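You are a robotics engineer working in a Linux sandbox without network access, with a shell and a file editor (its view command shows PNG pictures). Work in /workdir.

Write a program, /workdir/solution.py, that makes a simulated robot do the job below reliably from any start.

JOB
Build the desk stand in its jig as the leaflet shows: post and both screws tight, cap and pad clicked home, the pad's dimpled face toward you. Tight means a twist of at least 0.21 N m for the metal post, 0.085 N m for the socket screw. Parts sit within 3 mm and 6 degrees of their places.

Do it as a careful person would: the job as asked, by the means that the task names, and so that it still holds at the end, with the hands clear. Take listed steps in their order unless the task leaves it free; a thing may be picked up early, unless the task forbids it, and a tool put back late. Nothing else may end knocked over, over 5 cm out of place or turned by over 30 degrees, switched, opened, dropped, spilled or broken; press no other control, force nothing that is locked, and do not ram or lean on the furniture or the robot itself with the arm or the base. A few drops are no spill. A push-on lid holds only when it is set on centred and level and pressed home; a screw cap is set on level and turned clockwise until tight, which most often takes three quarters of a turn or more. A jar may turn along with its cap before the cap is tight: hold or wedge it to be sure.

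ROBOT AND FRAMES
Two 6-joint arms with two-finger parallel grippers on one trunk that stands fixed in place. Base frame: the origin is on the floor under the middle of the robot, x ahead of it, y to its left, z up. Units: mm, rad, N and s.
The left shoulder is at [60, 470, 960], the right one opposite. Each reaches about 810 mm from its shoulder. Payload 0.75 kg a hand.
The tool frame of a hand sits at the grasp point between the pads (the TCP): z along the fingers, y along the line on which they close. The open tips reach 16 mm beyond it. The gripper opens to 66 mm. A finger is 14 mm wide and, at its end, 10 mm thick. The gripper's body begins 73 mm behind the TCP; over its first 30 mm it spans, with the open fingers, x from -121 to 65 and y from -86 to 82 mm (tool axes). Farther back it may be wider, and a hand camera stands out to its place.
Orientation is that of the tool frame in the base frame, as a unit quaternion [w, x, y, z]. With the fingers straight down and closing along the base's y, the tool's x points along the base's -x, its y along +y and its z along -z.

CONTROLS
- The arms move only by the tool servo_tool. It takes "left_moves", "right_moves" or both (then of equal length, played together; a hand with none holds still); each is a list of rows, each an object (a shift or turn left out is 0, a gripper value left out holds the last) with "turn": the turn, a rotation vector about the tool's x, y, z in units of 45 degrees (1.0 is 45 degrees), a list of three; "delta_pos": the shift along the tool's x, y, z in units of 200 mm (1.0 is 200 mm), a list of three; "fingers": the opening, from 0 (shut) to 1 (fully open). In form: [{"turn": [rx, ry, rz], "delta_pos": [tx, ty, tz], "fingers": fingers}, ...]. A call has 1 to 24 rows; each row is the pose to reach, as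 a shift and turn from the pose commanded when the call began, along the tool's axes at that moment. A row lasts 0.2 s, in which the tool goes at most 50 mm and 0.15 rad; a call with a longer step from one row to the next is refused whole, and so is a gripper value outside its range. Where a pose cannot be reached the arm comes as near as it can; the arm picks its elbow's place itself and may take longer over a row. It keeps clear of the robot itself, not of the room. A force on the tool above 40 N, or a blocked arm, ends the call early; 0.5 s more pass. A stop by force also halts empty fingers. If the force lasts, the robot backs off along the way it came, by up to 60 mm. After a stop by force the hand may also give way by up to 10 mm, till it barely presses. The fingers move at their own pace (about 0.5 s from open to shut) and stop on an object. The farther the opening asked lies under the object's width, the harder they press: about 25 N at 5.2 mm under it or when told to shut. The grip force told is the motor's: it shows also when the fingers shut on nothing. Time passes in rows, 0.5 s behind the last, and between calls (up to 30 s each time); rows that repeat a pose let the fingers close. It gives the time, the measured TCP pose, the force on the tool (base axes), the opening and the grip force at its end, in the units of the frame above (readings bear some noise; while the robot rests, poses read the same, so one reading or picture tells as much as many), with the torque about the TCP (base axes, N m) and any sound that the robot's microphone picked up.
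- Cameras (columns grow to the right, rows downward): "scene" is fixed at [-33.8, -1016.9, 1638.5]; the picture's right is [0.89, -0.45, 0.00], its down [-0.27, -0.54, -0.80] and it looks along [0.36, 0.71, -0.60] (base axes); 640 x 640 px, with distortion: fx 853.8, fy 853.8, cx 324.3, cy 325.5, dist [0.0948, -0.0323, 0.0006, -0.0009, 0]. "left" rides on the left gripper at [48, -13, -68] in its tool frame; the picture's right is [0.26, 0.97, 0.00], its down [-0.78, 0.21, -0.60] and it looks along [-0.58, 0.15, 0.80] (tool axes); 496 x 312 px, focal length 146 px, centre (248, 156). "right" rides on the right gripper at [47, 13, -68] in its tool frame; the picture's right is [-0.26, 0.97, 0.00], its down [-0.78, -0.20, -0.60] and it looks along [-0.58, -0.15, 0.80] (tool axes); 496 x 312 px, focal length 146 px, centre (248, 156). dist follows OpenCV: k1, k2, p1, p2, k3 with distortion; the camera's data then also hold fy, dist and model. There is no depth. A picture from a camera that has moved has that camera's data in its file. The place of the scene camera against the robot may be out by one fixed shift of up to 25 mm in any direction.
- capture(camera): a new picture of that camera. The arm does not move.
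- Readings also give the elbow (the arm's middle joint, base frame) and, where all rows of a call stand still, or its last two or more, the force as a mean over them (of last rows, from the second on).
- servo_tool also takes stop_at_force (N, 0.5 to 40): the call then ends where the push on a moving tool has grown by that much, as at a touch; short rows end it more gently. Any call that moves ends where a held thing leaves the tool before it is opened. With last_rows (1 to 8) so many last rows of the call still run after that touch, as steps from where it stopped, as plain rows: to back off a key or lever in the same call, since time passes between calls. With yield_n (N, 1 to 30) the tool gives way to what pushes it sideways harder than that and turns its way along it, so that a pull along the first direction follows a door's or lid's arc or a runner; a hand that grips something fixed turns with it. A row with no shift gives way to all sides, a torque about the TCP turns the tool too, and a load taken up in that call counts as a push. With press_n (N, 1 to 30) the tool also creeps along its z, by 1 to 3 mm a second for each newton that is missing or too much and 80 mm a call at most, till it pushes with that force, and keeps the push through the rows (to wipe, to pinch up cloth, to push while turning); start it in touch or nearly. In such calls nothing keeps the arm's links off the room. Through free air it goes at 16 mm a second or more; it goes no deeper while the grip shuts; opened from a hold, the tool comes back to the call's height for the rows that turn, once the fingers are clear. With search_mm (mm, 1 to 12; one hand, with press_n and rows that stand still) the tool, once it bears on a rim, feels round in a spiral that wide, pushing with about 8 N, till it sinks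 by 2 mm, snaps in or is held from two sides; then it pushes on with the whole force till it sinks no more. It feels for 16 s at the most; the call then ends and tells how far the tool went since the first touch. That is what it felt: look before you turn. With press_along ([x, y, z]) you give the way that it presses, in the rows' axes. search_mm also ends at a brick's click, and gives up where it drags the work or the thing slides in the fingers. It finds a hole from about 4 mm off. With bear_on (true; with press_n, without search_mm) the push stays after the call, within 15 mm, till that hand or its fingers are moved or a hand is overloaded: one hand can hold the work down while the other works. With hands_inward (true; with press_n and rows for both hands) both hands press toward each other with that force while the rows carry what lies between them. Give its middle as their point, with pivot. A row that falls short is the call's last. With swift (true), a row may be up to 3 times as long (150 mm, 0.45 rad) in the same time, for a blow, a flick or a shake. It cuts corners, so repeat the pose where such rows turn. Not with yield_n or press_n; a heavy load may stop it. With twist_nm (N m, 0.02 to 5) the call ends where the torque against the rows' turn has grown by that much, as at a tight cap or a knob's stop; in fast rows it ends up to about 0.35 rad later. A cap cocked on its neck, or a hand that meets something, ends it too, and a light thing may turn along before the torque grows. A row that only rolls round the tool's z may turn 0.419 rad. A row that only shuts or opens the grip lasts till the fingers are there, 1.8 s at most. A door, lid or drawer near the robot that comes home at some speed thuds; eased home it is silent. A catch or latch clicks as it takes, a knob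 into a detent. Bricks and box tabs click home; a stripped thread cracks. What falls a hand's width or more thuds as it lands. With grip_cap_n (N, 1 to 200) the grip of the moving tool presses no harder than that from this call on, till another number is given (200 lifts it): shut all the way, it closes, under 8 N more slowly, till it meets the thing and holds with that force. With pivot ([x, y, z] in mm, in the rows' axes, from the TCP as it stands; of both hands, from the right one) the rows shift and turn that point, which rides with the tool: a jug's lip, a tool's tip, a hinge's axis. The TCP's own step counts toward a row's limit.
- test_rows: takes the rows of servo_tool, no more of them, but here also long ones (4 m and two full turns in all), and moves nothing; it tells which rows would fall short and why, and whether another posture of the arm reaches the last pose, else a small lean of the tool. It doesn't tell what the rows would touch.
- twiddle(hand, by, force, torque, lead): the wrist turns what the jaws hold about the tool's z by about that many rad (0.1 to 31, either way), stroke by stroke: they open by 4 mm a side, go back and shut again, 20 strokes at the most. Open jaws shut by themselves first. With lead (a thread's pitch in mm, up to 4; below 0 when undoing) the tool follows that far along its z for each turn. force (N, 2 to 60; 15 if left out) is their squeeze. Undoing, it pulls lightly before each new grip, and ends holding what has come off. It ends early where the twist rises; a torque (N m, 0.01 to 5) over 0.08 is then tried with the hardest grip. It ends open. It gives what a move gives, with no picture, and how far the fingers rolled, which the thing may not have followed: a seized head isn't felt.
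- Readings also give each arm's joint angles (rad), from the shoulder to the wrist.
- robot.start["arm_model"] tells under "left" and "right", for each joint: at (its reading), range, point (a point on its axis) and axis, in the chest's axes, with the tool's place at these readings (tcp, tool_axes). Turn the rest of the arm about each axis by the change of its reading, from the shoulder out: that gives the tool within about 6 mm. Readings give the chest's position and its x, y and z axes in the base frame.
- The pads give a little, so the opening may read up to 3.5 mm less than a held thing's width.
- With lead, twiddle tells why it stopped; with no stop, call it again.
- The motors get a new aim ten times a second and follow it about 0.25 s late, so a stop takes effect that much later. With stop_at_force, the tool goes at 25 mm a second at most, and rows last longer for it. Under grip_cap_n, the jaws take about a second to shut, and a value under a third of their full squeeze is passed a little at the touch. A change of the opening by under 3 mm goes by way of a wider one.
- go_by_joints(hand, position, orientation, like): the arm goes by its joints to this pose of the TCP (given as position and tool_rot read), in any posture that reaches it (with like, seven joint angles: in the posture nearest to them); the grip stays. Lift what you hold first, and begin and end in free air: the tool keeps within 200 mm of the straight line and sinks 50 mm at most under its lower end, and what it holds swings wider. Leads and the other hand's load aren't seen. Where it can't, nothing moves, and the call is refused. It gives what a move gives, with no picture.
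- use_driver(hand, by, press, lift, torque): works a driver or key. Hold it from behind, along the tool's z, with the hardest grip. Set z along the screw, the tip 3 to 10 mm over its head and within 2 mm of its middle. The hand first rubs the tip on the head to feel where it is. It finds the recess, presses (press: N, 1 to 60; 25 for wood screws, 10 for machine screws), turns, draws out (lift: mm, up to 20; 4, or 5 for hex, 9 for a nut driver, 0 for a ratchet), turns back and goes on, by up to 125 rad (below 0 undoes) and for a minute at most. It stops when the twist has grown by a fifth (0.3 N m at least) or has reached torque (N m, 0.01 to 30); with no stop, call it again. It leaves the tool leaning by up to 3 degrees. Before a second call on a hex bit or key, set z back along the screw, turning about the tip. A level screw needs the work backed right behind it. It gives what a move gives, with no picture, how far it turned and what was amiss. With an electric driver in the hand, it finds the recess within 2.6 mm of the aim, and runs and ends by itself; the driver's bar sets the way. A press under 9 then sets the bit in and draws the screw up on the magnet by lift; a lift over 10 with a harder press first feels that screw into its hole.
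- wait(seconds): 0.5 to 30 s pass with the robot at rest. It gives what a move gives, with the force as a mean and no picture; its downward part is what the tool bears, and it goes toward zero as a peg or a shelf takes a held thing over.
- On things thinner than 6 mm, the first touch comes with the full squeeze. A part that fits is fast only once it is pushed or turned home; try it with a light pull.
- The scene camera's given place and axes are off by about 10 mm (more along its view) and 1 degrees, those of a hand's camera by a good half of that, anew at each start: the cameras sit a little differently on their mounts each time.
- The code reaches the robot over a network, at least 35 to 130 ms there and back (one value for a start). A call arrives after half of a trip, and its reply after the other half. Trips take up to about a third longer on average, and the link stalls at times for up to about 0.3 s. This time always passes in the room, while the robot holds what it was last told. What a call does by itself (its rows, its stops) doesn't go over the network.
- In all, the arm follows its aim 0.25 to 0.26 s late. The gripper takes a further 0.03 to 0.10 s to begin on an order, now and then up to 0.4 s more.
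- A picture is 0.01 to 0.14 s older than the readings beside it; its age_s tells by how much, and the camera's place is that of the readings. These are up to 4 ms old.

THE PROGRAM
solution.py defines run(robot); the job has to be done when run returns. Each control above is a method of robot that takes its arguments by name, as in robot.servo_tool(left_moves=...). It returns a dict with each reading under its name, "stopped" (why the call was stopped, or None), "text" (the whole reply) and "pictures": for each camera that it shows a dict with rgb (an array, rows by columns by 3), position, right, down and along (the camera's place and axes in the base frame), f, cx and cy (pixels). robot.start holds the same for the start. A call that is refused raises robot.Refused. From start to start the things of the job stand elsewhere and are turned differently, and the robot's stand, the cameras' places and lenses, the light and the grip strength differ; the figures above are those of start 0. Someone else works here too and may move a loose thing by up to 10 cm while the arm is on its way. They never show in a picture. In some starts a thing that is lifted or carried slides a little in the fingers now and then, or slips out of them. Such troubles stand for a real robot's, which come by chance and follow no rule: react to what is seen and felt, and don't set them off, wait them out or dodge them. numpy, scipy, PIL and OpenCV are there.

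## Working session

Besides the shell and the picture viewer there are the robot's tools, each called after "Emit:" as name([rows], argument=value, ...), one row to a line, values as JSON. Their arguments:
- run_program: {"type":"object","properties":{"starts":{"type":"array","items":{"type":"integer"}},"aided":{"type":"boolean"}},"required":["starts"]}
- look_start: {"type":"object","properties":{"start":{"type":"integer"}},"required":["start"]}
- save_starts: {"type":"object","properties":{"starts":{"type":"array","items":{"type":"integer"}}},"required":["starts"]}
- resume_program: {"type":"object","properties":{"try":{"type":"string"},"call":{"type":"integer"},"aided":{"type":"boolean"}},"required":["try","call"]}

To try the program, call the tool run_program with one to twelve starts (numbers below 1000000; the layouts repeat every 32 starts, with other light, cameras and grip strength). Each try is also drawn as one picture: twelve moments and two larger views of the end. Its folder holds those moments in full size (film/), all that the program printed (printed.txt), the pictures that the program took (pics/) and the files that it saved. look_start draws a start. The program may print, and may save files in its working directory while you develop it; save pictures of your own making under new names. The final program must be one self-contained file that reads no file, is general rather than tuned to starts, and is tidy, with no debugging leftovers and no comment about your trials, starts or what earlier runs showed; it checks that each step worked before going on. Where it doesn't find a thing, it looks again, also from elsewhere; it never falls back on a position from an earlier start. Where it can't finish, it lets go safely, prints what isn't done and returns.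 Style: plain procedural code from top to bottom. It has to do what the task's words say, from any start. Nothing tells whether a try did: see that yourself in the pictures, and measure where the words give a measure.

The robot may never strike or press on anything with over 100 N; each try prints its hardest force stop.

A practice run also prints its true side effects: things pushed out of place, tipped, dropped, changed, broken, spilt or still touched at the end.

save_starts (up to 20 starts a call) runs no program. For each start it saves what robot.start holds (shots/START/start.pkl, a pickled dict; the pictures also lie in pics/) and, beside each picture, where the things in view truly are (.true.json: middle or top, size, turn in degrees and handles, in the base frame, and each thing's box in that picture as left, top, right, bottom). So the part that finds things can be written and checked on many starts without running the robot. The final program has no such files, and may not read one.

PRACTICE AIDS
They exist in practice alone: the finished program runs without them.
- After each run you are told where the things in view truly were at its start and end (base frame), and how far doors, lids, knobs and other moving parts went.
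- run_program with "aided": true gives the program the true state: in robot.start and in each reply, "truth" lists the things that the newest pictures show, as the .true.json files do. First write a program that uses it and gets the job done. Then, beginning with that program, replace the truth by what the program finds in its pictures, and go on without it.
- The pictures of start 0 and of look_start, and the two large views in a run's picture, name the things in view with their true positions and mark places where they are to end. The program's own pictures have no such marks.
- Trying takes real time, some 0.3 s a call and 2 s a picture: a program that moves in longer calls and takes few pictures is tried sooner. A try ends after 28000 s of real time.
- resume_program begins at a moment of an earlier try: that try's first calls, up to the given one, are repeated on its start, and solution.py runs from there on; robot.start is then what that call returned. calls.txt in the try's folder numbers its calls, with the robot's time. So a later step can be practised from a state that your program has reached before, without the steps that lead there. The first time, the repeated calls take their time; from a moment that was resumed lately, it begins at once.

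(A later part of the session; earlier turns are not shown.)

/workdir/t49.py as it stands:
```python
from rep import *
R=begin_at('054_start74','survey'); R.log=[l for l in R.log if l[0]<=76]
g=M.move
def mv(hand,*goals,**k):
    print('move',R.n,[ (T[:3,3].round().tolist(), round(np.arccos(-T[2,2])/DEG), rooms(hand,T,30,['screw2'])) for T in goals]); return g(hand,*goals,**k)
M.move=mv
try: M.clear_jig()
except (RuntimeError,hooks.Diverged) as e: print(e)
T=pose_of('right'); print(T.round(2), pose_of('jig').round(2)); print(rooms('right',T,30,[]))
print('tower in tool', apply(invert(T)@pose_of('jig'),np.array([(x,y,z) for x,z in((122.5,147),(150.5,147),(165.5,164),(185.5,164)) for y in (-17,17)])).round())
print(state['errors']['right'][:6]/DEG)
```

```bash
cd /workdir/src; sed -n 400,770p p6_handling.py
```

```text
    spot, (_, _, free, close) = things[name]['pose'][:3, 3], SEATS[name]
    height = HOVER + (free - close if free < close + 10 else 0)

    def goal():
        down = joint_effects(hand, apply(pose_of(hand), spot))[:3, 1]
        hover = np.clip(above_seat(name)[2] - close, height - 1, height + 1)
        return at(*(hover * down / down[2] + shift)) @ over_seat(name, close)

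    slack = .7 if kind_of(name) in STURDY else .55
    for tries in (2, 3, 3, 3):
        settle(hand, goal(), spot, .8 * slack, 1.2, tries, state['play'])
        watch_load(hand, .1)
        state['play'] = state['errors'][hand][6:12].copy()
        if is_at(hand, goal(), spot, slack, 1.3):
            break
    if np.hypot(*miss_of(hand, goal(), spot)[:2]) > 3:
        raise RuntimeError('the ' + name + ' cannot be brought over its seat')


def wiggle(hand, sway, roll):
    """Sways the wrist round in loops and rolls it to and fro while the hand bears down. Gives how far it sank."""
    tip = apply(pose_of(hand), PINCH)
    aim = at_ease(hand) * (1 - LEAN) + joints_for(hand, state['command'][hand]) * LEAN
    bend = np.linalg.pinv(joint_effects(hand, tip)[:2, 3:5], .2)
    steer(hand, [aim + np.clip(min(k, 19 - k) / 4, 0, 1) * np.r_[0, 0, 0, sway * bend @ [np.cos(k), np.sin(k)], roll * np.sin(.65 * k)]
                 for k in range(21)])
    return tip[2] - apply(pose_of(hand), PINCH)[2]


def work_down(name, hand, floor, enough, firm):
    """Bears the part down toward a floor over its seat. Where it catches, a firm hand wiggles it. Gives whether it got low enough."""
    held_up = 0
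    for share in (0, .6, 1) if firm else (0,):
        if share:
            held_up -= wiggle(hand, 7 * share, 3.5 * DEG * share * (kind_of(name) not in ROUND))
        held_up = bear_down(hand, FIRM if firm or name in SCREWS else LIGHT, above_seat(name)[2] - floor, held_up)
        if above_seat(name)[2] < enough:
            break
    if above_seat(name)[2] > enough - .7:
        if firm or name in SCREWS:
            may_have_shifted()
        look_at_load(hand, .3 if name in SCREWS else 1)
    return above_seat(name)[2] < enough


def enter(name, hand, pecks):
    """Pecks round the seat until the part goes in. A screw first touches the top of its washer, to learn its own height."""
    base, _, _, close = SEATS[name]
    inside = 1.5 if name == 'foot' else close - 3
    sight = seat_of(name)[:3, 3] - locate_camera(hand)[0][:3, 3]
    axes = rot_z(np.arctan2(sight[1], sight[0]))[:, :2]
    if name in SCREWS:
        line_up(name, hand, axes @ (0, 5))
        bear_down(hand, FIRM, 12)
        pin(name, np.eye(4), base, at(z=SHAPES['cup'][0][4]), spread(FREE, .2, FREE, FREE))
    for shift in pecks:
        line_up(name, hand, STRIDES.get(kind_of(name), 1.3) * axes @ shift)
        if work_down(name, hand, inside - .8, inside, kind_of(name) in STURDY):
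            return True
        if name != 'foot':
            inside = max(inside, min(above_seat(name)[2], close + .5) - 2.6)
    return False


def rest_height(name):
    """How far over its seat a part comes to lie: a tower bears it up where the collar droops."""
    return max(0, apply(pose_of('jig'), FORKS[name])[2] - seat_of(name)[2, 3]) if name in FORKS else 0


def lower(name, hand):
    """Takes the entered part down to its seat. Where it lands beside its fork, it is lifted and set down again."""
    rest = rest_height(name)
    while above_seat(name)[2] > rest + 13:
        before = above_seat(name)[2]
        glide(hand, over_seat(name, max(before - 14, rest + 9)))
        if before - above_seat(name)[2] < 1.5:
            break
    for nudge in (0, .8, -.8, 0) if name in FORKS else ():
        if work_down(name, hand, rest - 3, rest + 2, True):
            return True
        jig = pose_of('jig')
        fork = apply(invert(seat_of(name)) @ jig, FORKS[name])[0]
        aside = apply(invert(jig) @ pose_of(name), np.array([fork, 0, 0]))[1]
        glide(hand, at(*jig[:3, 1] * (nudge - .5 * aside)) @ over_seat(name, rest + 10))
    return work_down(name, hand, rest - 3, rest + 2 + (name == 'dome'), True) or name not in ('post', *FORKS) and above_seat(name)[2] < 8


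def feed(hand):
    """Works an entered screw down onto its thread."""
    held_up = bear_down(hand, FIRM, 8)
    bear_down(hand, FIRM, 4, held_up - wiggle(hand, 3.5, 0))


def clicks_due(*names):
    """How many of the parts that click, among the built and the named, have not been heard to hold."""
    return len(set(CLICKED) & {*state['built'], *names}) - state['sounds'].count('snap') + state['sounds'].count('pop')


def press_home(name, hand):
    """Presses harder and harder until the part clicks. Gives whether it did, or is down all the same."""
    held_up, snaps = 0, state['sounds'].count('snap')
    if above_seat(name)[2] > 9:
        glide(hand, over_seat(name, 6))
    while clicks_due(name) > 0 and state['sounds'].count('snap') == snaps and held_up < 26 / STIFFNESS:
        held_up += 3.5 - sink(hand, 3.5)
    if held_up > 20:
        sink(hand, 12 - held_up)
    return state['sounds'].count('snap') > snaps or clicks_due(name) <= 0 or above_seat(name)[2] < 3


def insert(name, way):
    """Takes the held part onto its seat. A washer is only started on its pin, since it would flip if it were pushed."""
    hand = way['hand']
    for pecks in PECKS * 2 if name == 'pad' else PECKS[:2] if name in FORKS else PECKS:
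        bring(name, way)
        if kind_of(name) in ('nylon', 'cup'):
            line_up(name, hand, 0)
            return bear_down(hand, LIGHT, above_seat(name)[2] - SEATS[name][3] + (2.3 if kind_of(name) == 'nylon' else 4.5))
        if enter(name, hand, pecks):
            if name in SCREWS:
                return feed(hand)
            if (press_home if name in CLICKED else lower)(name, hand):
                return
    raise RuntimeError('the ' + name + ' did not go home')


def shows_seated(name, view, last, least):
    """Whether a view shows a part, left at a pose, on its seat."""
    seat, kind = seat_of(name), kind_of(name)
    base = 'jig' if name in FORKS else SEATS[name][0]
    pose = invert(pose_of(base)) @ seat @ at(z=rest_height(name), yaw=yaw_of(invert(seat) @ last))
    put(name, base, pose, spread(1.8, .6, 3, 0) if kind == 'cup' else spread(.6, 1.2, 1.5, 0 if kind in ROUND else 4 if name == 'foot' else 2))
    may_have_shifted()
    track_all(view, None)
    toned, support = has_its_tone(view, name), support_of(view, name)
    lie = to_twist(invert(seat_of(name)) @ pose_of(name))
    if name in CLICKED and clicks_due(name) <= 0:
        return True
    if name == 'foot' and (np.hypot(*lie[3:5]) > 2.2 * DEG or abs(lie[5]) > 4 * DEG) or not toned:
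        return False
    return support > least and np.hypot(*lie[:2]) < (5 if kind == 'cup' else 2.5)


def is_seated(name, hand, last, least=.3):
    """Looks whether a part that has left the hand lies on its seat, if need be from elsewhere too."""
    seat = seat_of(name)
    point = np.r_[apply(seat, TAB.mean(0) * (name == 'foot'))[:2], top_of(name, seat)]
    return shows_seated(name, snapshot(hand), last, least) or any(shows_seated(name, view, last, least + .05) for view in peek(point, .6))


def step_back(name, hand):
    """Draws the hand back until its camera sees a seat from aside: from above, a washer that hangs on its pin looks seated."""
    T = pose_of(hand)
    back = T[:3, 0] * [1, 1, 0] / np.hypot(*T[:2, 0])
    short = 55 - (locate_camera(hand)[0] - seat_of(name))[:3, 3] @ back
    if short > 12:
        travel(hand, within_reach(hand, at(*short * back) @ T))


def tamp(name, way, depth):
    """Rubs with the fingertips, astride the pin and to a depth below its top, on a washer that hangs there, so that it drops."""
    hand, tips = way['hand'], PINCH + [0, 0, 6.5]

    def top():
        return seat_of(name) @ at(z=SEATS[name][3], yaw=way['turn']) @ frame(way['grip'][:3, :3]) @ frame(p=-tips)

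    travel(hand, within_reach(hand, raised(top(), 25)), gap=16)
    look(hand, SEATS[name][0])
    move(hand, raised(top(), 13), pace=10)
    down = joint_effects(hand, apply(pose_of(hand), tips))[:3, 1]
    settle(hand, at(*7 * down / down[2]) @ top(), tips, .8, 1.2, 3)
    held_up = bear_down(hand, LIGHT, 7 + depth)
    for sway in (4, 7):
        if miss_of(hand, top(), tips)[2] < depth - 1:
            held_up -= wiggle(hand, sway, 0)
            held_up = bear_down(hand, LIGHT, depth - miss_of(hand, top(), tips)[2], held_up)
    open_and_rise(hand, way['width'])


def crosswise(name, way):
    """Another way for the hand to stand over a washer's pin, with the fingers closing across their last line."""
    place = raised(seat_of(name), SEATS[name][3] - 5)
    lines = (place @ grips_on(name)[0])[..., :3, 1] @ (place @ at(yaw=way['turn']) @ way['grip'])[:3, 1]
    costs = efforts(name, place, spares=[0]) + 20 * lines ** 2 + FREE * (np.array(HANDS) != way['hand'])[:, None, None]
    other = best_way(name, costs, precise=False)
    return dict(other, turn=0) if other['cost'] < 30 else way


def let_go(name, way):
    """Opens the hand and looks at the part. Gives whether it lies on its seat."""
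    hand, last = way['hand'], pose_of(name)
    hand_over(name, None)
    open_and_rise(hand, way['width'])
    if kind_of(name) == 'nylon':
        step_back(name, hand)
        for depth in (5, 9, 11):
            if shows_seated(name, snapshot(hand), last, .3):
                break
            way = crosswise(name, way) if depth > 5 else way
            tamp(name, way, depth)
            step_back(name, hand)
    return is_seated(name, hand, last)


def centre(name, point, slack):
    """Shifts a part that has a point beside its place, by shutting the fingers round that place."""
    for _ in range(3):
        off = (apply(resting(name), point) - apply(seat_of(name), point)) * [1, 1, 0]
        size = np.linalg.norm(off)
        if size < slack:
            break
        unfit = 12 * (1 - (closing_lines(name) @ off / size) ** 2) + FREE * (np.array(grips_on(name)[1]) > 30)[:, None]
        way = cheapest(name, [best_way(name, efforts(name, resting(name)) + unfit)])
        approach(name, way)
        shift = at(*-off * min(1, 5 / size))
        grasp(name, dict(way, grip=invert(resting(name)) @ shift @ resting(name) @ way['grip']))
        open_and_rise(way['hand'], way['width'])
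        is_seated(name, way['hand'], resting(name) @ at(yaw=min(1, 5 / size) * wrap(yaw_of(seat_of(name)) - yaw_of(pose_of(name)))))


def bed(name, base, place):
    """Tells the filter that a part lies flat on its base."""
    pin(name, np.eye(4), base, place @ at(yaw=yaw_of(invert(pose_of(base)) @ pose_of(name))), spread(FREE, .35, .5, FREE))


def secure():
    """Presses the cap or the pad again where one was heard to pop off."""
    for name in CLICKED * 2:
        if name in state['built'] and clicks_due() > 0:
            way = cheapest(name, [best_way(name, efforts(name, resting(name)))])
            may_have_shifted()
            approach(name, way)
            grasp(name, way)
            press_home(name, way['hand'])
            open_and_rise(way['hand'], way['width'])


# ---------------------------------------------------------------- tightening

PITCH, ROLL_END = 1.25, 2.35
AXLE = np.array([0, 0, 16.5])
# What a threaded part bears on and how far over that it ends, how high the fingertips may hold it, its width there,
# how far it surely turns freely, the torque beyond friction that shows it tight, and how many grips must find that.
THREADS = {'post': ('foot', 37, (100, 80, 68), 32, 22, .26, 1),
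           'screw1': ('cup1', -6.6, (7.2,), 9.6, 37, .06, 4),
           'screw2': ('cup2', -6.6, (7.2,), 9.6, 37, .06, 4)}


def twist_on(hand):
    return -pose_of(hand)[:3, 2] @ state['reply'][hand + '_moment']


def roll_of(hand):
    return SIDE[hand] * state['joints'][hand][5]


def roll_to(hand, aim, roll, pace):
    start = SIDE[hand] * aim[5]
    angles = np.linspace(start, roll, 2 + int(abs(roll - start) / pace))
    steer(hand, [aim + (SIDE[hand] * angle - aim[5]) * ROLL for angle in angles])


def wind_up(hand, torque, faceted):
    """Turns on in small steps. Gives whether the wrist came to bear the torque: steadily, or at the corners of a faceted head.

    Fingers that slip round such a head work it toward their edge, so the turn also ends where the hand is drawn aside.
    """
    step, least, most = (8 * DEG, 8, 17) if faceted else (4.5 * DEG, 4, 7)
    aim, start, borne = at_ease(hand), pose_of(hand), [0] * 3
    for count in range(1, most + 1):
        steer(hand, [aim + SIDE[hand] * count * step * ROLL])
        borne.append(twist_on(hand))
        enough = np.mean(sorted(borne)[-2:] if faceted else borne[-4:]) >= torque
        if enough and count >= least or faceted and np.linalg.norm(miss_of(hand, start, AXLE)) > 3:
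            break
    relax(hand)
    return enough


def turning_pose(name, hand, height):
    """The tool over a threaded part, its roll wound back, tilted only as far as its reach asks.

    The fingers close across the jig and so centre the part; the collar, which turns along a little, is set back by as much.
    """
    jig, part = pose_of('jig'), pose_of(name)
    point = apply(part, (pose_of(THREADS[name][0])[2, 3] + height - part[2, 3]) * UP)
    point -= jig[:3, 1] * np.clip(apply(invert(jig), point)[1] - (name == 'screw1'), -2.2, 2.2)
    out = point - SHOULDER[hand]
    heading = np.arctan2(out[1], out[0])
    grip = at(yaw=(heading - yaw_of(jig) + 2.8) % np.pi - 2.8) @ frame(p=-AXLE) @ at(-things[name]['ahead'])
    poses = [frame(rot_z(heading) @ rot_y(-tilt) @ DOWN, point) @ grip for tilt in np.arange(0, 20, .5) * DEG]
    return next((T for T in poses if stretch(hand, T) < REACH - (14 if name in SCREWS else 3)), within_reach(hand, poses[-1]))


def stroke(name, hand):
    """Turns the gripped part on: freely while it surely runs free, then bit by bit. Gives whether it bore the torque."""
    free_turn, torque = THREADS[name][4:6]
    part, start = things[name], roll_of(hand)
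    turned, idle = part['turned'], part['idle']
    if name in SCREWS and turned > free_turn - .3:
        return wind_up(hand, np.median(idle) + torque, True)
    while roll_of(hand) < ROLL_END - .1:
        bearing = at_ease(hand) + (friction(state['joints'][hand])[1] + .1 * DEG * (turned < 5)) * LEAN
        aim = min(max(start + free_turn - turned, roll_of(hand) + (.3 if name in SCREWS else .8)), ROLL_END)
        part['turned'] = turned + aim - start
        roll_to(hand, bearing, aim, .15 if turned < 2 else .3)
        if part['turned'] < free_turn - 1:
            idle.append(twist_on(hand))
        if name in SCREWS:
            return False
        if twist_on(hand) > np.median(idle) + .6 * torque:
            break
    felt = roll_of(hand) < ROLL_END - .1 or twist_on(hand) > np.median(idle) + .6 * torque or turned > free_turn
    return felt and wind_up(hand, np.median(idle) + torque, False)


def tighten(name):
    """Turns a part in, stroke by stroke. A hand that a stroke draws aside had it off its axis, and aims better next time."""
    base, end, heights, width, free_turn, _, proofs = THREADS[name]
    part = things[name] = {'turned': 0, 'tight': 0, 'ahead': 1.5, 'idle': [.03] * 3, **things[name]}
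    hand = min(HANDS, key=lambda hand: np.linalg.norm(pose_of(name)[:3, 3] - SHOULDER[hand]) - 15 * SIDE[hand] * (name in SCREWS))
    height = next((height for height in heights if stretch(hand, turning_pose(name, hand, height)) < 578), heights[-1])
    top = top_of(name, pose_of(name)) - pose_of(base)[2, 3]

    def to_go():
        return max(pose_of(name)[2, 3] - pose_of(base)[2, 3] - end, 0)

    def hold():
        return turning_pose(name, hand, height + .5 * to_go())

    park(OTHER[hand])
    travel(hand, turning_pose(name, hand, top + 25), gap=width + 14)
    look(hand, name)
    move(hand, turning_pose(name, hand, top + 6), pace=10)
    look(hand, name)
    move(hand, *[turning_pose(name, hand, level) for level in np.linspace(top + 3, height + 3, 4)], pace=10, gap=width + 10)
    for count in range(30):
        if gap_of(hand) < width + 8:
            set_gap(hand, width + 10)
        if count % 3 == 0 or part['turned'] > free_turn - 7 or not is_at(hand, hold(), AXLE, 1.2, 2):
            if part['turned'] < free_turn + 3:
                may_have_shifted()
            look(hand, name)
        settle(hand, hold(), AXLE, .8, .9, 4)
        set_gap(hand, 0)
        if not -3.5 < gap_of(hand) - width < 2:
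            raise RuntimeError('the fingers missed the ' + name)
        start, turned, gripped = roll_of(hand), part['turned'], pose_of(hand)
        part['tight'] += stroke(name, hand)
        roll = roll_of(hand) - start
        off_axis = (apply(invert(gripped) @ pose_of(hand), AXLE)[:2] @ [1, 1j] * (1 - np.exp(-1j * roll))).real / 4
        part.update(turned=turned + roll, ahead=np.clip(part['ahead'] - .7 * off_axis, -.5, 3.5),
                    pose=raised(part['pose'], -min(.92 * roll * PITCH / (2 * np.pi), to_go())))
        loosen(name, spread(.1, .3, .3, 0) * (turned < free_turn))
        set_gap(hand, width + (6.5 if name == 'screw2' else 10))
        roll_to(hand, at_ease(hand), start, .4)
        if part['tight'] >= proofs:
            break
    move(hand, *[turning_pose(name, hand, level) for level in np.linspace(height + 8, top + 25, 4)], pace=12)
    if part['tight'] < proofs:
        raise RuntimeError('the ' + name + ' did not come tight')
    for built, on, place in [('collar', 'post', SEATS['collar'][1])] * (name == 'screw1') + [(name, base, at(z=end))]:
        loosen(built, spread(0, 1, 2, 0))
        bed(built, on, place)
    look(hand, name)
```

```bash
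cd /workdir/src; cat p7_job.py; cat ed.py; cat rep.py; cat t49.py
```

```text
# ---------------------------------------------------------------- the job

def is_over_seat(name, pose):
    return SEATS[name][0] in ('jig', *state['built']) and np.hypot(*(pose - seat_of(name))[:2, 3]) < 12


def is_where_left(name):
    """Looks for a lost part where it last was: hung on its pin, level or cocked, or else where it stood or was taken up."""
    last, dropped = state['lost'][name], state['dropped'] == name
    state['dropped'] = None
    if is_over_seat(name, last):
        seat, close = seat_of(name), SEATS[name][3]
        level = [raised(seat, height) for height in np.arange(close, 0, -6)]
        cocked = [raised(seat, close - 4) @ at(yaw=yaw) @ frame(rot_y(33 * DEG)) for yaw in ANY_WAY[::3]]
        return seen_close(name, level + cocked * (kind_of(name) == 'weight'), 3.5)
    if dropped and np.hypot(*(last - state['origin']['spot'])[:2, 3]) > 30:
        return False
    return seen_close(name, lies_like(name, state['origin']['spot'] if dropped else last))


def find_again(name):
    """Looks for a part where it was, then round there, then over the whole bench."""
    if name in state['lost'] and is_where_left(name):
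        return
    x, y, _ = middle = middle_of(name, state['lost'].get(name, at(450, -80, TABLE)))
    hand = min(HANDS, key=lambda hand: np.linalg.norm(middle - SHOULDER[hand]))
    out = np.arctan2(y - SHOULDER[hand][1], x - SHOULDER[hand][0])
    ring = [(x - 90 * np.cos(a), y - 90 * np.sin(a), a / DEG, 10) for a in out + np.array([-90, -45, 0, 45, 90]) * DEG]
    near = (max(x - 140, BENCH[0]), x + 140, y - 140, y + 140)
    whole = [(hand, [(x + 25, y - 30, heading + 25, tilt) for x, y, heading, tilt in STATIONS[hand]]) for hand in HANDS]
    views = []
    for box, rounds, heights in ((near, [(hand, ring)], (895, 935, 975, 1015)), (BENCH, whole, (935, 975, 1015))):
        for hand, stations in rounds:
            views += tour(hand, stations, heights)
        poses = likely_poses(name, views, plan_views(views, box, 1.8), box, True) if views else []
        take_reply(state['reply'])
        if any(seen_close(name, lies_like(name, pose)) for _, pose in poses[:3 if box is near else 8]):
            return
    raise RuntimeError('the ' + name + ' is not to be seen')


def take(name, aside=False):
    """Gets a part into a hand that can fit it, by way of a free spot where that is needed, or only sets it aside."""
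    for attempt in range(7):
        if name in SCREWS and name in things:
            lose(name, False)
        if name not in things:
            find_again(name)
        make_room(name)
        way = plan_carry(name, attempt > 2, aside)
        if not approach(name, way, .03 * attempt):
            lose(name, False)
            continue
        pick(name, way)
        if way['spot'] is not None:
            set_down(name, way)
        if way['spot'] is None or aside:
            return way
    raise RuntimeError('the ' + name + ' could not be taken')


def slid_home(name):
    """Looks whether a part that left the fingers over its seat has found the way down by itself."""
    if name in things or name not in state['lost'] or not is_over_seat(name, state['lost'][name]):
        return False
    if not is_seated(name, state['origin']['hand'], state['lost'][name], .42):
        del things[name]
    return name in things


def fit(name):
    if name not in state['built'] and not slid_home(name):
        if name == 'arm':
            centre('collar', SEATS['arm'][1][:3, 3], 2.5)
        way = take(name)
        insert(name, way)
        if not let_go(name, way):
            lose(name, True)
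            raise RuntimeError('the ' + name + ' is not on its seat')
    state['built'] += [name] * (name not in state['built'])
    state['dropped'] = None
    if kind_of(name) == 'cup':
        centre(name, np.zeros(3), 1)
        bed(name, *SEATS[name][:2])
    if name in THREADS:
        tighten(name)


def back_off():
    """Puts a held part back where it was, and lifts the hands clear."""
    for hand in HANDS:
        state['trim'][hand] = np.zeros(3)
        if held_by(hand):
            set_down(held_by(hand), state['origin'], 80)
        elif arm_room(hand, [pose_of(hand)], gap_of(hand))[0] < 15:
            open_and_rise(hand, gap_of(hand) - 8)


def persist(step, *arguments):
    """Does a step, and starts it anew after a trouble."""
    for attempt in range(6):
        try:
            if attempt:
                back_off()
            return step(*arguments)
        except (RuntimeError, state['robot'].Refused) as trouble:
            print('Trouble:', trouble)
    raise RuntimeError('gave up')


def clear_jig():
    """Sets aside the screws that stand on the jig."""
    for name in SCREWS:
        x, y, _ = apply(invert(pose_of('jig')), (pose_of(name) if name in things else state['lost'].get(name, at()))[:3, 3])
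        if np.hypot(x, y) < 68 or (0 < x < 200 and abs(y) < 50):
            take(name, aside=True)


def build(names):
    for name in names:
        persist(fit, name)
        persist(secure)
        state['done'].append(name)


def withdraw():
    back_off()
    for hand in HANDS:
        park(hand)


def run(robot):
    begin(robot)
    for hand in HANDS:
        seat_camera(view_from(hand, robot.start['pictures'][hand]))
    try:
        persist(survey)
        persist(clear_jig)
        build(SEATS)
        if clicks_due() > 0:
            print('Not done: the cap or the pad has not clicked')
    except RuntimeError:
        print('Not done:', ', '.join(name for name in SEATS if name not in state['done']))
    try:
        persist(withdraw)
    except RuntimeError:
        print('Not done: the hands are not back at the sides')cat: ed.py: No such file or directory
cat: rep.py: No such file or directory
cat: t49.py: No such file or directory
```

```bash
cd /workdir; cat ed.py; cat rep.py; cat t49.py; cat src/p3_sight.py
```

```text
def sub(f,a,b,n=1):
    s=open(f).read(); assert a in s,(f,a); open(f,'w').write(s.replace(a,b,n))
def cut(f,a,b,new):
    s=open(f).read(); i=s.index(a); j=s.index(b,i) if b else len(s); open(f,'w').write(s[:i]+new+s[j:])
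g,k,v,m,f,h,j=['src/p%d_%s.py'%(i+1,n) for i,n in enumerate('geometry filter sight motion finding handling job'.split())]
"""dev: from rep import *; R=start(RUN,ck) ; replay helpers"""
import sys,os; os.environ['OPENBLAS_NUM_THREADS']='1'; os.environ['NOSHOT']='1'; sys.path.insert(0,'/workdir')
import importlib
if os.environ.get('CODE'): sys.modules['main']=importlib.import_module(os.environ['CODE'])
import main as M, hooks, pickle, numpy as np
from main import *
os.makedirs('/tmp/w',exist_ok=True); os.chdir('/tmp/w')
import tracer as tr, dbg
class Halt(BaseException): pass
def begin_at(RUN,ck):
    path=f'/workdir/runs/{RUN}/ck_{ck}.pkl'
    R=hooks.Replay('/workdir/runs/'+RUN,pickle.load(open(path,'rb'))[2]); tr.restore(R,path); tr.CAP['troubles']=99; return R
def until(RUN,ck,n):
    R=begin_at(RUN,ck); R.log=[l for l in R.log if l[0]<=n]
    try: M.build([x for x in SEATS if x not in state['built']])
    except hooks.Diverged as e: print('stopped at',R.n)
    return R
def rooms(hand,T,gap,but):
    pts=arm_points(hand,T,gap); out=[]
    for name in list(things):
        if name not in but:
            r=room_round(pts,[x for x in things if x!=name])-ARM_MARGINS; i=r.argmin()
            if r[i]<10: out.append((name,round(float(r[i]),1),apply(invert(T),pts[i]).round().astype(int).tolist()))
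    return out
from rep import *
R=begin_at('054_start74','survey'); R.log=[l for l in R.log if l[0]<=76]
g=M.move
def mv(hand,*goals,**k):
    print('move',R.n,[ (T[:3,3].round().tolist(), round(np.arccos(-T[2,2])/DEG), rooms(hand,T,30,['screw2'])) for T in goals]); return g(hand,*goals,**k)
M.move=mv
try: M.clear_jig()
except (RuntimeError,hooks.Diverged) as e: print(e)
T=pose_of('right'); print(T.round(2), pose_of('jig').round(2)); print(rooms('right',T,30,[]))
print('tower in tool', apply(invert(T)@pose_of('jig'),np.array([(x,y,z) for x,z in((122.5,147),(150.5,147),(165.5,164),(185.5,164)) for y in (-17,17)])).round())
print(state['errors']['right'][:6]/DEG)
# ---------------------------------------------------------------- seeing

ANY_WAY = np.arange(0, 360, 7.5) * DEG
RING = np.c_[np.cos(ANY_WAY), np.sin(ANY_WAY), 0 * ANY_WAY]
TAB, FLANKS = (np.array([(x, y, 3.5) for x in (-aside, aside) for y in (-49, -53)]) for aside in (3, 9.5))
# Points on the parts that could be mistaken for what lies under them: whether they are light, and what share of them must show so.
MARKS = {'nylon': (8.8 * RING + 2 * UP, True, .87), 'dome': (23 * RING + 24 * UP, False, .7), 'foot': (TAB, False, .7)}


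def project(view, points):
    """Pixels of points given in the camera's frame."""
    return view['f'] * points[..., :2] / np.maximum(points[..., 2:], 1) + view['centre']


def sample(image, pixels, way=cv2.INTER_LINEAR):
    pixels = pixels.astype(np.float32)
    return cv2.remap(image, pixels[..., 0], pixels[..., 1], way, borderMode=cv2.BORDER_REPLICATE)


def finger_points(points, side, gap):
    return (points + [0, gap / 2, 0]) * [1, side, 1]


def view_from(hand, picture):
    """A picture made ready for matching: its gradients, its thin edges and the pixels free of the fingers."""
    view = {'hand': hand, 'rgb': picture['rgb'], 'gap': gap_of(hand), 'f': picture['f'],
            'centre': np.array([picture['cx'], picture['cy']]) - .5,
            'joints': joints_at(hand, camera_reading(picture) @ invert(state['mount'][hand]), state['joints'][hand], .07 * DEG)}
    smooth = cv2.GaussianBlur(255 * (picture['rgb'].astype(np.float32) / 255) ** .8, (0, 0), .7)
    gx, gy = cv2.Sobel(smooth, -1, 1, 0) / 8, cv2.Sobel(smooth, -1, 0, 1) / 8
    view['gradient'] = [(100 * g).astype(np.int16) for g in (gx, gy)]
    double = np.dstack([(gx * gx - gy * gy).mean(2), 2 * (gx * gy).mean(2)])
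    strength, angle = np.hypot(double[..., 0], double[..., 1]) ** .5, np.arctan2(double[..., 1], double[..., 0]) / 2
    grid, step = np.dstack(np.mgrid[:angle.shape[0], :angle.shape[1]][::-1]), np.dstack([np.cos(angle), np.sin(angle)])
    ridge = (strength > 2) & (strength >= sample(strength, grid + step)) & (strength >= sample(strength, grid - step))
    covered = np.zeros(angle.shape, np.uint8)
    for side in (-1, 1):
        for half in (FINGER_BLADE, FINGER_ROOT):
            hull = project(view, apply(invert(camera_seat(hand)), finger_points(half, side, view['gap'])))
            cv2.fillConvexPoly(covered, cv2.convexHull(hull.round().astype(np.int32)), 1)
    view['free'] = cv2.dilate(covered, np.ones((5, 5))) == 0
    view['edges'] = (double * (view['free'] * ridge / (strength * (strength + 8) + 1e-6))[..., None]).astype(np.float32)
    return view


def snapshot(hand):
    view = view_from(hand, state['robot'].capture(camera=hand)['pictures'][hand])
    set_joints(hand, view['joints'])
    return view


def finger_outline(view, seat):
    """Pixels along the clear edges of the open fingers, their outward normals, and which are the long ones."""
    pixels, normals, long = [], [], []
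    for side in (-1, 1):
        near = side == SIDE[view['hand']]
        for k, edge in enumerate(FINGER_EDGES):
            if near and k == 3:
                continue
            a, b, inner = apply(invert(seat), finger_points(edge, side, view['gap']))
            share = (.25 if near else .6) if k == 4 else 1
            line = project(view, a + np.outer(np.linspace(0, share, 16 if k else 4), b - a))
            normal = (line[-1] - line[0])[::-1] * [-1, 1] / np.linalg.norm(line[-1] - line[0])
            pixels.append(line)
            normals += [normal * np.sign(normal @ (line[0] - project(view, inner)))] * len(line)
            long += [k < 3] * len(line)
    return np.vstack(pixels), np.array(normals), np.array(long)


def seat_camera(view):
    """Finds how the camera sits on its hand from the outline of the fingers."""
    hand = view['hand']
    grey = cv2.GaussianBlur(view['rgb'].astype(np.float32).mean(2), (0, 0), .6)
    flat = cv2.GaussianBlur(np.clip(grey, 30, 90), (0, 0), 2)
    place = frame(p=MOUNT[hand][:3, 3])

    def outline(d):
        return finger_outline(view, place @ from_twist(d) @ invert(place) @ MOUNT[hand])

    def contrast(d):
        pixels, normals, long = outline(d)
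        return (sample(flat, (pixels + 4 * normals)[None, long]) - sample(flat, (pixels - 4 * normals)[None, long])).mean()

    d = np.zeros(6)
    for step, n in ((4, 3), (2, 1), (1, 1)):
        d = max((d + np.r_[shift * step, 0, 0, 0] for shift in np.mgrid[-n:n + 1, -n:n + 1, -n:n + 1].reshape(3, -1).T), key=contrast)
    prior = np.diag(ARM_SPREAD[-6:] ** -2.)
    for reach in (7, 5, 4, 3, 3, 2, 2):
        pixels, normals, _ = outline(d)
        steps = np.arange(-reach - 1, reach + 1.01, .25)
        profile = sample(grey, pixels[:, None] + steps[:, None] * normals[:, None])
        rise, steps = profile[:, 4:] - profile[:, :-4], steps[2:-2]
        merit = rise * (sample(grey, pixels[:, None] + (steps[:, None] - 3) * normals[:, None]) < 80)
        best = merit.argmax(1)
        peak = np.maximum(rise - rise[np.arange(len(best)), best, None] / 2, 0) * (abs(steps - steps[best, None]) < 2.1)
        offset = (peak * steps).sum(1) / (peak.sum(1) + 1e-9)
        inside = ((pixels > 5) & (pixels < np.array(grey.shape[::-1]) - 6)).all(1)
        weight = inside * (merit.max(1) > 12) / (1 + (3 * offset / reach) ** 2) ** 2
        H = np.array([((outline(d + 1e-4 * e)[0] - pixels) * normals).sum(1) / 1e-4 for e in np.eye(6)]).T
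        information = H.T @ (H * weight[:, None])
        d = d + np.linalg.solve(information + prior, H.T @ (weight * offset) - prior @ d)
    state['errors'][hand][-6:] = d
    state['cov'][np.ix_(SLOT[hand][-6:], SLOT[hand][-6:])] = (
        np.linalg.inv(information + prior) + np.diag(spread(.3, .4, .1, .1) ** 2))


def visible_edges(view, camera, name, pose, margin=2.):
    """The edge points of a thing that the view shows: points, their directions and their weights."""
    solids, (middle, radius) = SHAPES[kind_of(name)], BALL[kind_of(name)]
    seen = invert(camera) @ pose
    eye = invert(seen)[:3, 3]
    distance = np.linalg.norm(eye - middle)
    step = max(1.2, distance / 75, radius / 40)
    points, ways = edge_points(solids, eye, step)
    ahead = apply(seen, points)
    pixels = project(view, ahead)
    keep = (ahead[:, 2] > 20) & ((pixels > 4) & (pixels < np.array(view['free'].shape[::-1]) - 5)).all(1)
    keep[keep] = view['free'][tuple(pixels[keep].round().astype(int).T[::-1])]
    keep[keep] = ~hidden(solids, points[keep], eye, -.15)
    for other in things:
        if other != name and keep.any():
            into = invert(pose_of(other)) @ pose
            other_middle, other_radius = BALL[kind_of(other)]
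            way = apply(invert(into), other_middle) - eye
            along = np.clip(way @ (middle - eye) / distance ** 2, 0, 1)
            if np.linalg.norm(way - along * (middle - eye)) < other_radius + radius:
                grow = margin if {things[other]['on'], things.get(name, {}).get('on')} & set(HANDS) else -.15
                keep[keep] = ~hidden(SHAPES[kind_of(other)], apply(into, points[keep]), apply(into, eye), grow)
    points, ways = points[keep], ways[keep]
    length = np.linalg.norm(project(view, apply(seen, points + step * ways)) - pixels[keep], axis=1)
    return points, ways, np.minimum(length / 1.8, 1)


def edge_layout(view, seen, points, ways):
    """Pixels and normals of edge points, and how the pixels move with a twist of the thing."""
    ahead = apply(seen, points)
    pixels = project(view, ahead)
    lens = np.zeros((len(points), 2, 3))
    lens[:, 0, 0] = lens[:, 1, 1] = 1
    lens[:, :, 2] = -ahead[:, :2] / ahead[:, 2:]
    lens = (lens * view['f'] / ahead[:, 2, None, None]) @ seen[:3, :3]
    along = np.einsum('nij,nj->ni', lens, ways)
    normals = along[:, ::-1] * [-1, 1] / (np.linalg.norm(along, axis=1, keepdims=True) + 1e-9)
    return pixels, normals, np.concatenate([lens, np.cross(points[:, None], lens)], axis=2)


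def doubled(normals):
    return np.stack([normals[..., 0] ** 2 - normals[..., 1] ** 2, 2 * normals[..., 0] * normals[..., 1]], axis=-1)


def widened(edges, blur):
    edges = cv2.GaussianBlur(edges, (0, 0), blur) * (2.5 * blur)
    return edges / np.maximum(1, np.hypot(edges[..., :1], edges[..., 1:]))


def edge_offsets(view, pixels, normals, width):
    """How far along its normal the nearest fitting edge lies from each pixel, and how clear it is."""
    steps = np.arange(-np.ceil(5 * width + 2), np.ceil(5 * width + 2) + 1) / 2
    gx, gy = (sample(g, pixels[:, None] + steps[:, None] * normals[:, None], cv2.INTER_CUBIC) / 100 for g in view['gradient'])
    nx, ny = normals[:, 0, None, None], normals[:, 1, None, None]
    along, across = np.sqrt(((gx * nx + gy * ny) ** 2).mean(2)), np.sqrt(((gy * nx - gx * ny) ** 2).mean(2))
    middle = along[:, 1:-1]
    peak = (middle > along[:, :-2]) & (middle >= along[:, 2:]) & (across[:, 1:-1] < .6 * middle) & (middle > 2)
    merit = peak * middle / (middle + 20) * np.exp(-.5 * (steps[1:-1] / (width + .4)) ** 2)
    best, rows = merit.argmax(1), np.arange(len(pixels))
    a, b, c = (along[rows, best + k] for k in range(3))
    return steps[best + 1] + .25 * (a - c) / np.minimum(a - 2 * b + c, -1e-6), peak[rows, best] * b / (b + 8)


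def search(view, seen, edges, cov):
    """The twist, within the doubt, that lays the edge points best on the picture's edges."""
    random = state['random']
    points, ways, weights = (e[::len(edges[0]) // 130 + 1] for e in edges)
    pixels, normals, motion = edge_layout(view, seen, points, ways)
    values, vectors = np.linalg.eigh(cov)
    root = vectors * np.sqrt(np.maximum(values, 0))
    effect = np.einsum('ni,nij->nj', normals, motion) @ root * np.sqrt(weights / weights.sum())[:, None]
    _, sizes, basis = np.linalg.svd(effect, full_matrices=False)
    root, sizes = (root @ basis.T)[:, sizes > .5], sizes[sizes > .5]
    if not len(sizes):
        return np.zeros(6)
    count = int(np.clip(30 * np.prod(np.maximum(sizes, 1)), 200, 3000))
    trials = random.normal(0, 1.3, (count, len(sizes)))
    blur = np.clip(sizes[0] / 4, 1.2, 4)
    for _ in range(4):
        moved = pixels + (motion.reshape(-1, 6) @ root @ trials.T).T.reshape(len(trials), -1, 2)
        fit = (sample(widened(view['edges'], blur), moved) * doubled(normals)).sum(2) @ weights / weights.sum()
        best = trials[np.argsort(.004 * (trials ** 2).sum(1) - fit)[:24]]
        trials = np.vstack([best] + [best + random.normal(0, 1, best.shape) * np.minimum(.7 * blur / sizes, .6) for _ in range(14)])
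        blur = max(.9, .65 * blur)
    return root @ best[0]


def contrast_of(view, seen, name):
    """How much a thing's silhouette differs in colour from the ring round it."""
    mask = np.zeros(view['free'].shape, np.uint8)
    for solid in SHAPES[kind_of(name)]:
        cv2.fillConvexPoly(mask, cv2.convexHull(project(view, apply(seen, outline_of([solid]))).round().astype(np.int32)), 1)
    near, far = (cv2.dilate(mask, np.ones((size, size))) > 0 for size in (5, 11))
    inside, ring = view['rgb'][(mask > 0) & view['free']], view['rgb'][far & ~near & view['free']]
    if min(len(inside), len(ring)) < 8:
        return 0.
    usual = np.median(ring, axis=0)
    inside, ring = (np.clip(5 * abs(colours - usual).max(1) / (usual.max() + 40), 0, 1).mean() for colours in (inside, ring))
    return inside - ring


def match(view, camera, name, pose, cov):
    """Fits a thing's edges to a view. Gives the twist to the fit, its information, its support and its size."""
    edges = visible_edges(view, camera, name, pose)
    if edges[2].sum() < 8:
        return None
    twist = search(view, invert(camera) @ pose, edges, cov)
    points, ways, weights = visible_edges(view, camera, name, pose @ from_twist(twist))
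    if weights.sum() < 8:
        return None
    for width in (1.1, .9, .7, .6, .6):
        pixels, normals, motion = edge_layout(view, invert(camera) @ pose @ from_twist(twist), points, ways)
        offsets, clear = edge_offsets(view, pixels, normals, width)
        H = np.einsum('ni,nij->nj', normals, motion)
        weight = weights * clear / (1 + (offsets / (1.3 * width)) ** 2) ** 2
        information, pull = H.T @ (H * weight[:, None]), H.T @ (weight * (offsets + H @ twist))
        twist = cov @ np.linalg.solve(np.eye(6) + 4 * information @ cov, 4 * pull)
    support = (weights * clear * np.exp(-.5 * (offsets / .8) ** 2)).sum() / weights.sum()
    if name in SCREWS and pose[2, 3] < TABLE + 20:
        support += .5 * contrast_of(view, invert(camera) @ pose @ from_twist(twist), name) - .15
    measured = twist + np.linalg.solve(information + np.diag(spread(100, 100, 200, 200) ** -2.), pull - information @ twist)
    return {'twist': measured, 'fit': twist, 'information': information, 'support': support, 'size': weights.sum()}


def track(view, name, least=.25):
    """Refines a thing's pose, and the arm's errors, by a view. Gives the match, None where it isn't in view."""
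    (camera, camera_J), (pose, J) = locate_camera(view['hand']), locate(name)
    middle, radius = BALL[kind_of(name)]
    way = apply(invert(pose), camera[:3, 3]) - middle
    distance = np.linalg.norm(way)
    if distance > 25 * radius or distance > 450 + radius or apply(invert(camera) @ pose, middle)[2] < -radius:
        return None
    J = adjoint(invert(pose)) @ (J - camera_J)

    def slack(depth):
        """What the edge models themselves are good for: little doubt across the line of sight, more along it."""
        cov = np.diag(spread(.15 + distance / 600, .15 + distance / 600, 30 / radius, 20 / radius) ** 2)
        cov[:3, :3] += np.outer(way, way) * (depth * (.006 + .3 / (radius + 8))) ** 2
        return adjoint(frame(p=middle)) @ cov @ adjoint(frame(p=middle)).T

    depth = 3 if things[name]['on'] in HANDS else 1
    found = match(view, camera, name, pose, J @ state['cov'] @ J.T + slack(depth))
    if found and found['support'] > least:
        # A held part always shows from the same side, so more views tell nothing new about its distance.
        doubt = slack(15 if things[name].get('gauged') else depth)
        correct(J, np.linalg.solve(np.eye(6) + found['information'] @ doubt, found['information']), found['twist'])
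        if name == 'foot' and name not in state['built'] and distance < 330:
            find_tab(view)
    return found


def support_of(view, name, least=.25):
    found = track(view, name, least) if name in things else None
    return found['support'] if found else 0.


def greys_at(view, name, points):
    """How light a view is at points of a thing; not a number where the fingers, the thing or its base hide them."""
    camera, points = locate_camera(view['hand'])[0], apply(pose_of(name), points)
    pixels = project(view, apply(invert(camera), points))[None]
    shown = sample(np.pad(view['free'][1:-1, 1:-1], 1).astype(np.float32), pixels)[0] > .9
    for other, grow in ((name, 0), (things[name]['on'], .8)):
        if other in things:
            into = invert(pose_of(other))
            shown &= ~hidden(SHAPES[kind_of(other)], apply(into, points + .5 * UP), apply(into, camera[:3, 3]), grow)
    return np.where(shown, sample(view['rgb'], pixels)[0].mean(1), np.nan)


def find_tab(view):
    """Turns the foot to where a view shows its tab, dark between lighter flanks."""
    turns = np.arange(-180, 180, 1.) * DEG
    marks = np.vstack([apply(at(yaw=turn), np.vstack([TAB, FLANKS])) for turn in turns])
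    greys = greys_at(view, 'foot', marks).reshape(len(turns), -1)
    tab, flank = greys[:, :len(TAB)].max(1), np.fmin.reduce(greys[:, len(TAB):], 1)
    contrast = np.convolve(np.nan_to_num((flank - tab) / (flank + tab + 20)), np.ones(5) / 5, 'same')
    if contrast.max() > .2 and abs(turns[contrast.argmax()]) > 2.5 * DEG:
        things['foot']['pose'] = things['foot']['pose'] @ at(yaw=turns[contrast.argmax()])
        loosen('foot', spread(0, 0, 0, 1.5))


def has_its_tone(view, name, lenience=0.):
    """Whether the marks of a part show as light or as dark as they should."""
    if kind_of(name) not in MARKS:
        return True
    marks, light, share = MARKS[kind_of(name)]
    greys = greys_at(view, name, marks) / np.percentile(view['rgb'].mean(2)[view['free']], 90)
    return (greys > .53 if light else greys < .45).sum() > (share - lenience) * np.isfinite(greys).sum()


def track_all(view, name):
    """Tracks the fixtures, what is built and one more thing. Gives how well that one shows."""
    for other in (*FIXTURES, *state['built']):
        if other != name:
            support_of(view, other)
    return support_of(view, name)


def look(hand, name):
    return track_all(snapshot(hand), name)
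```

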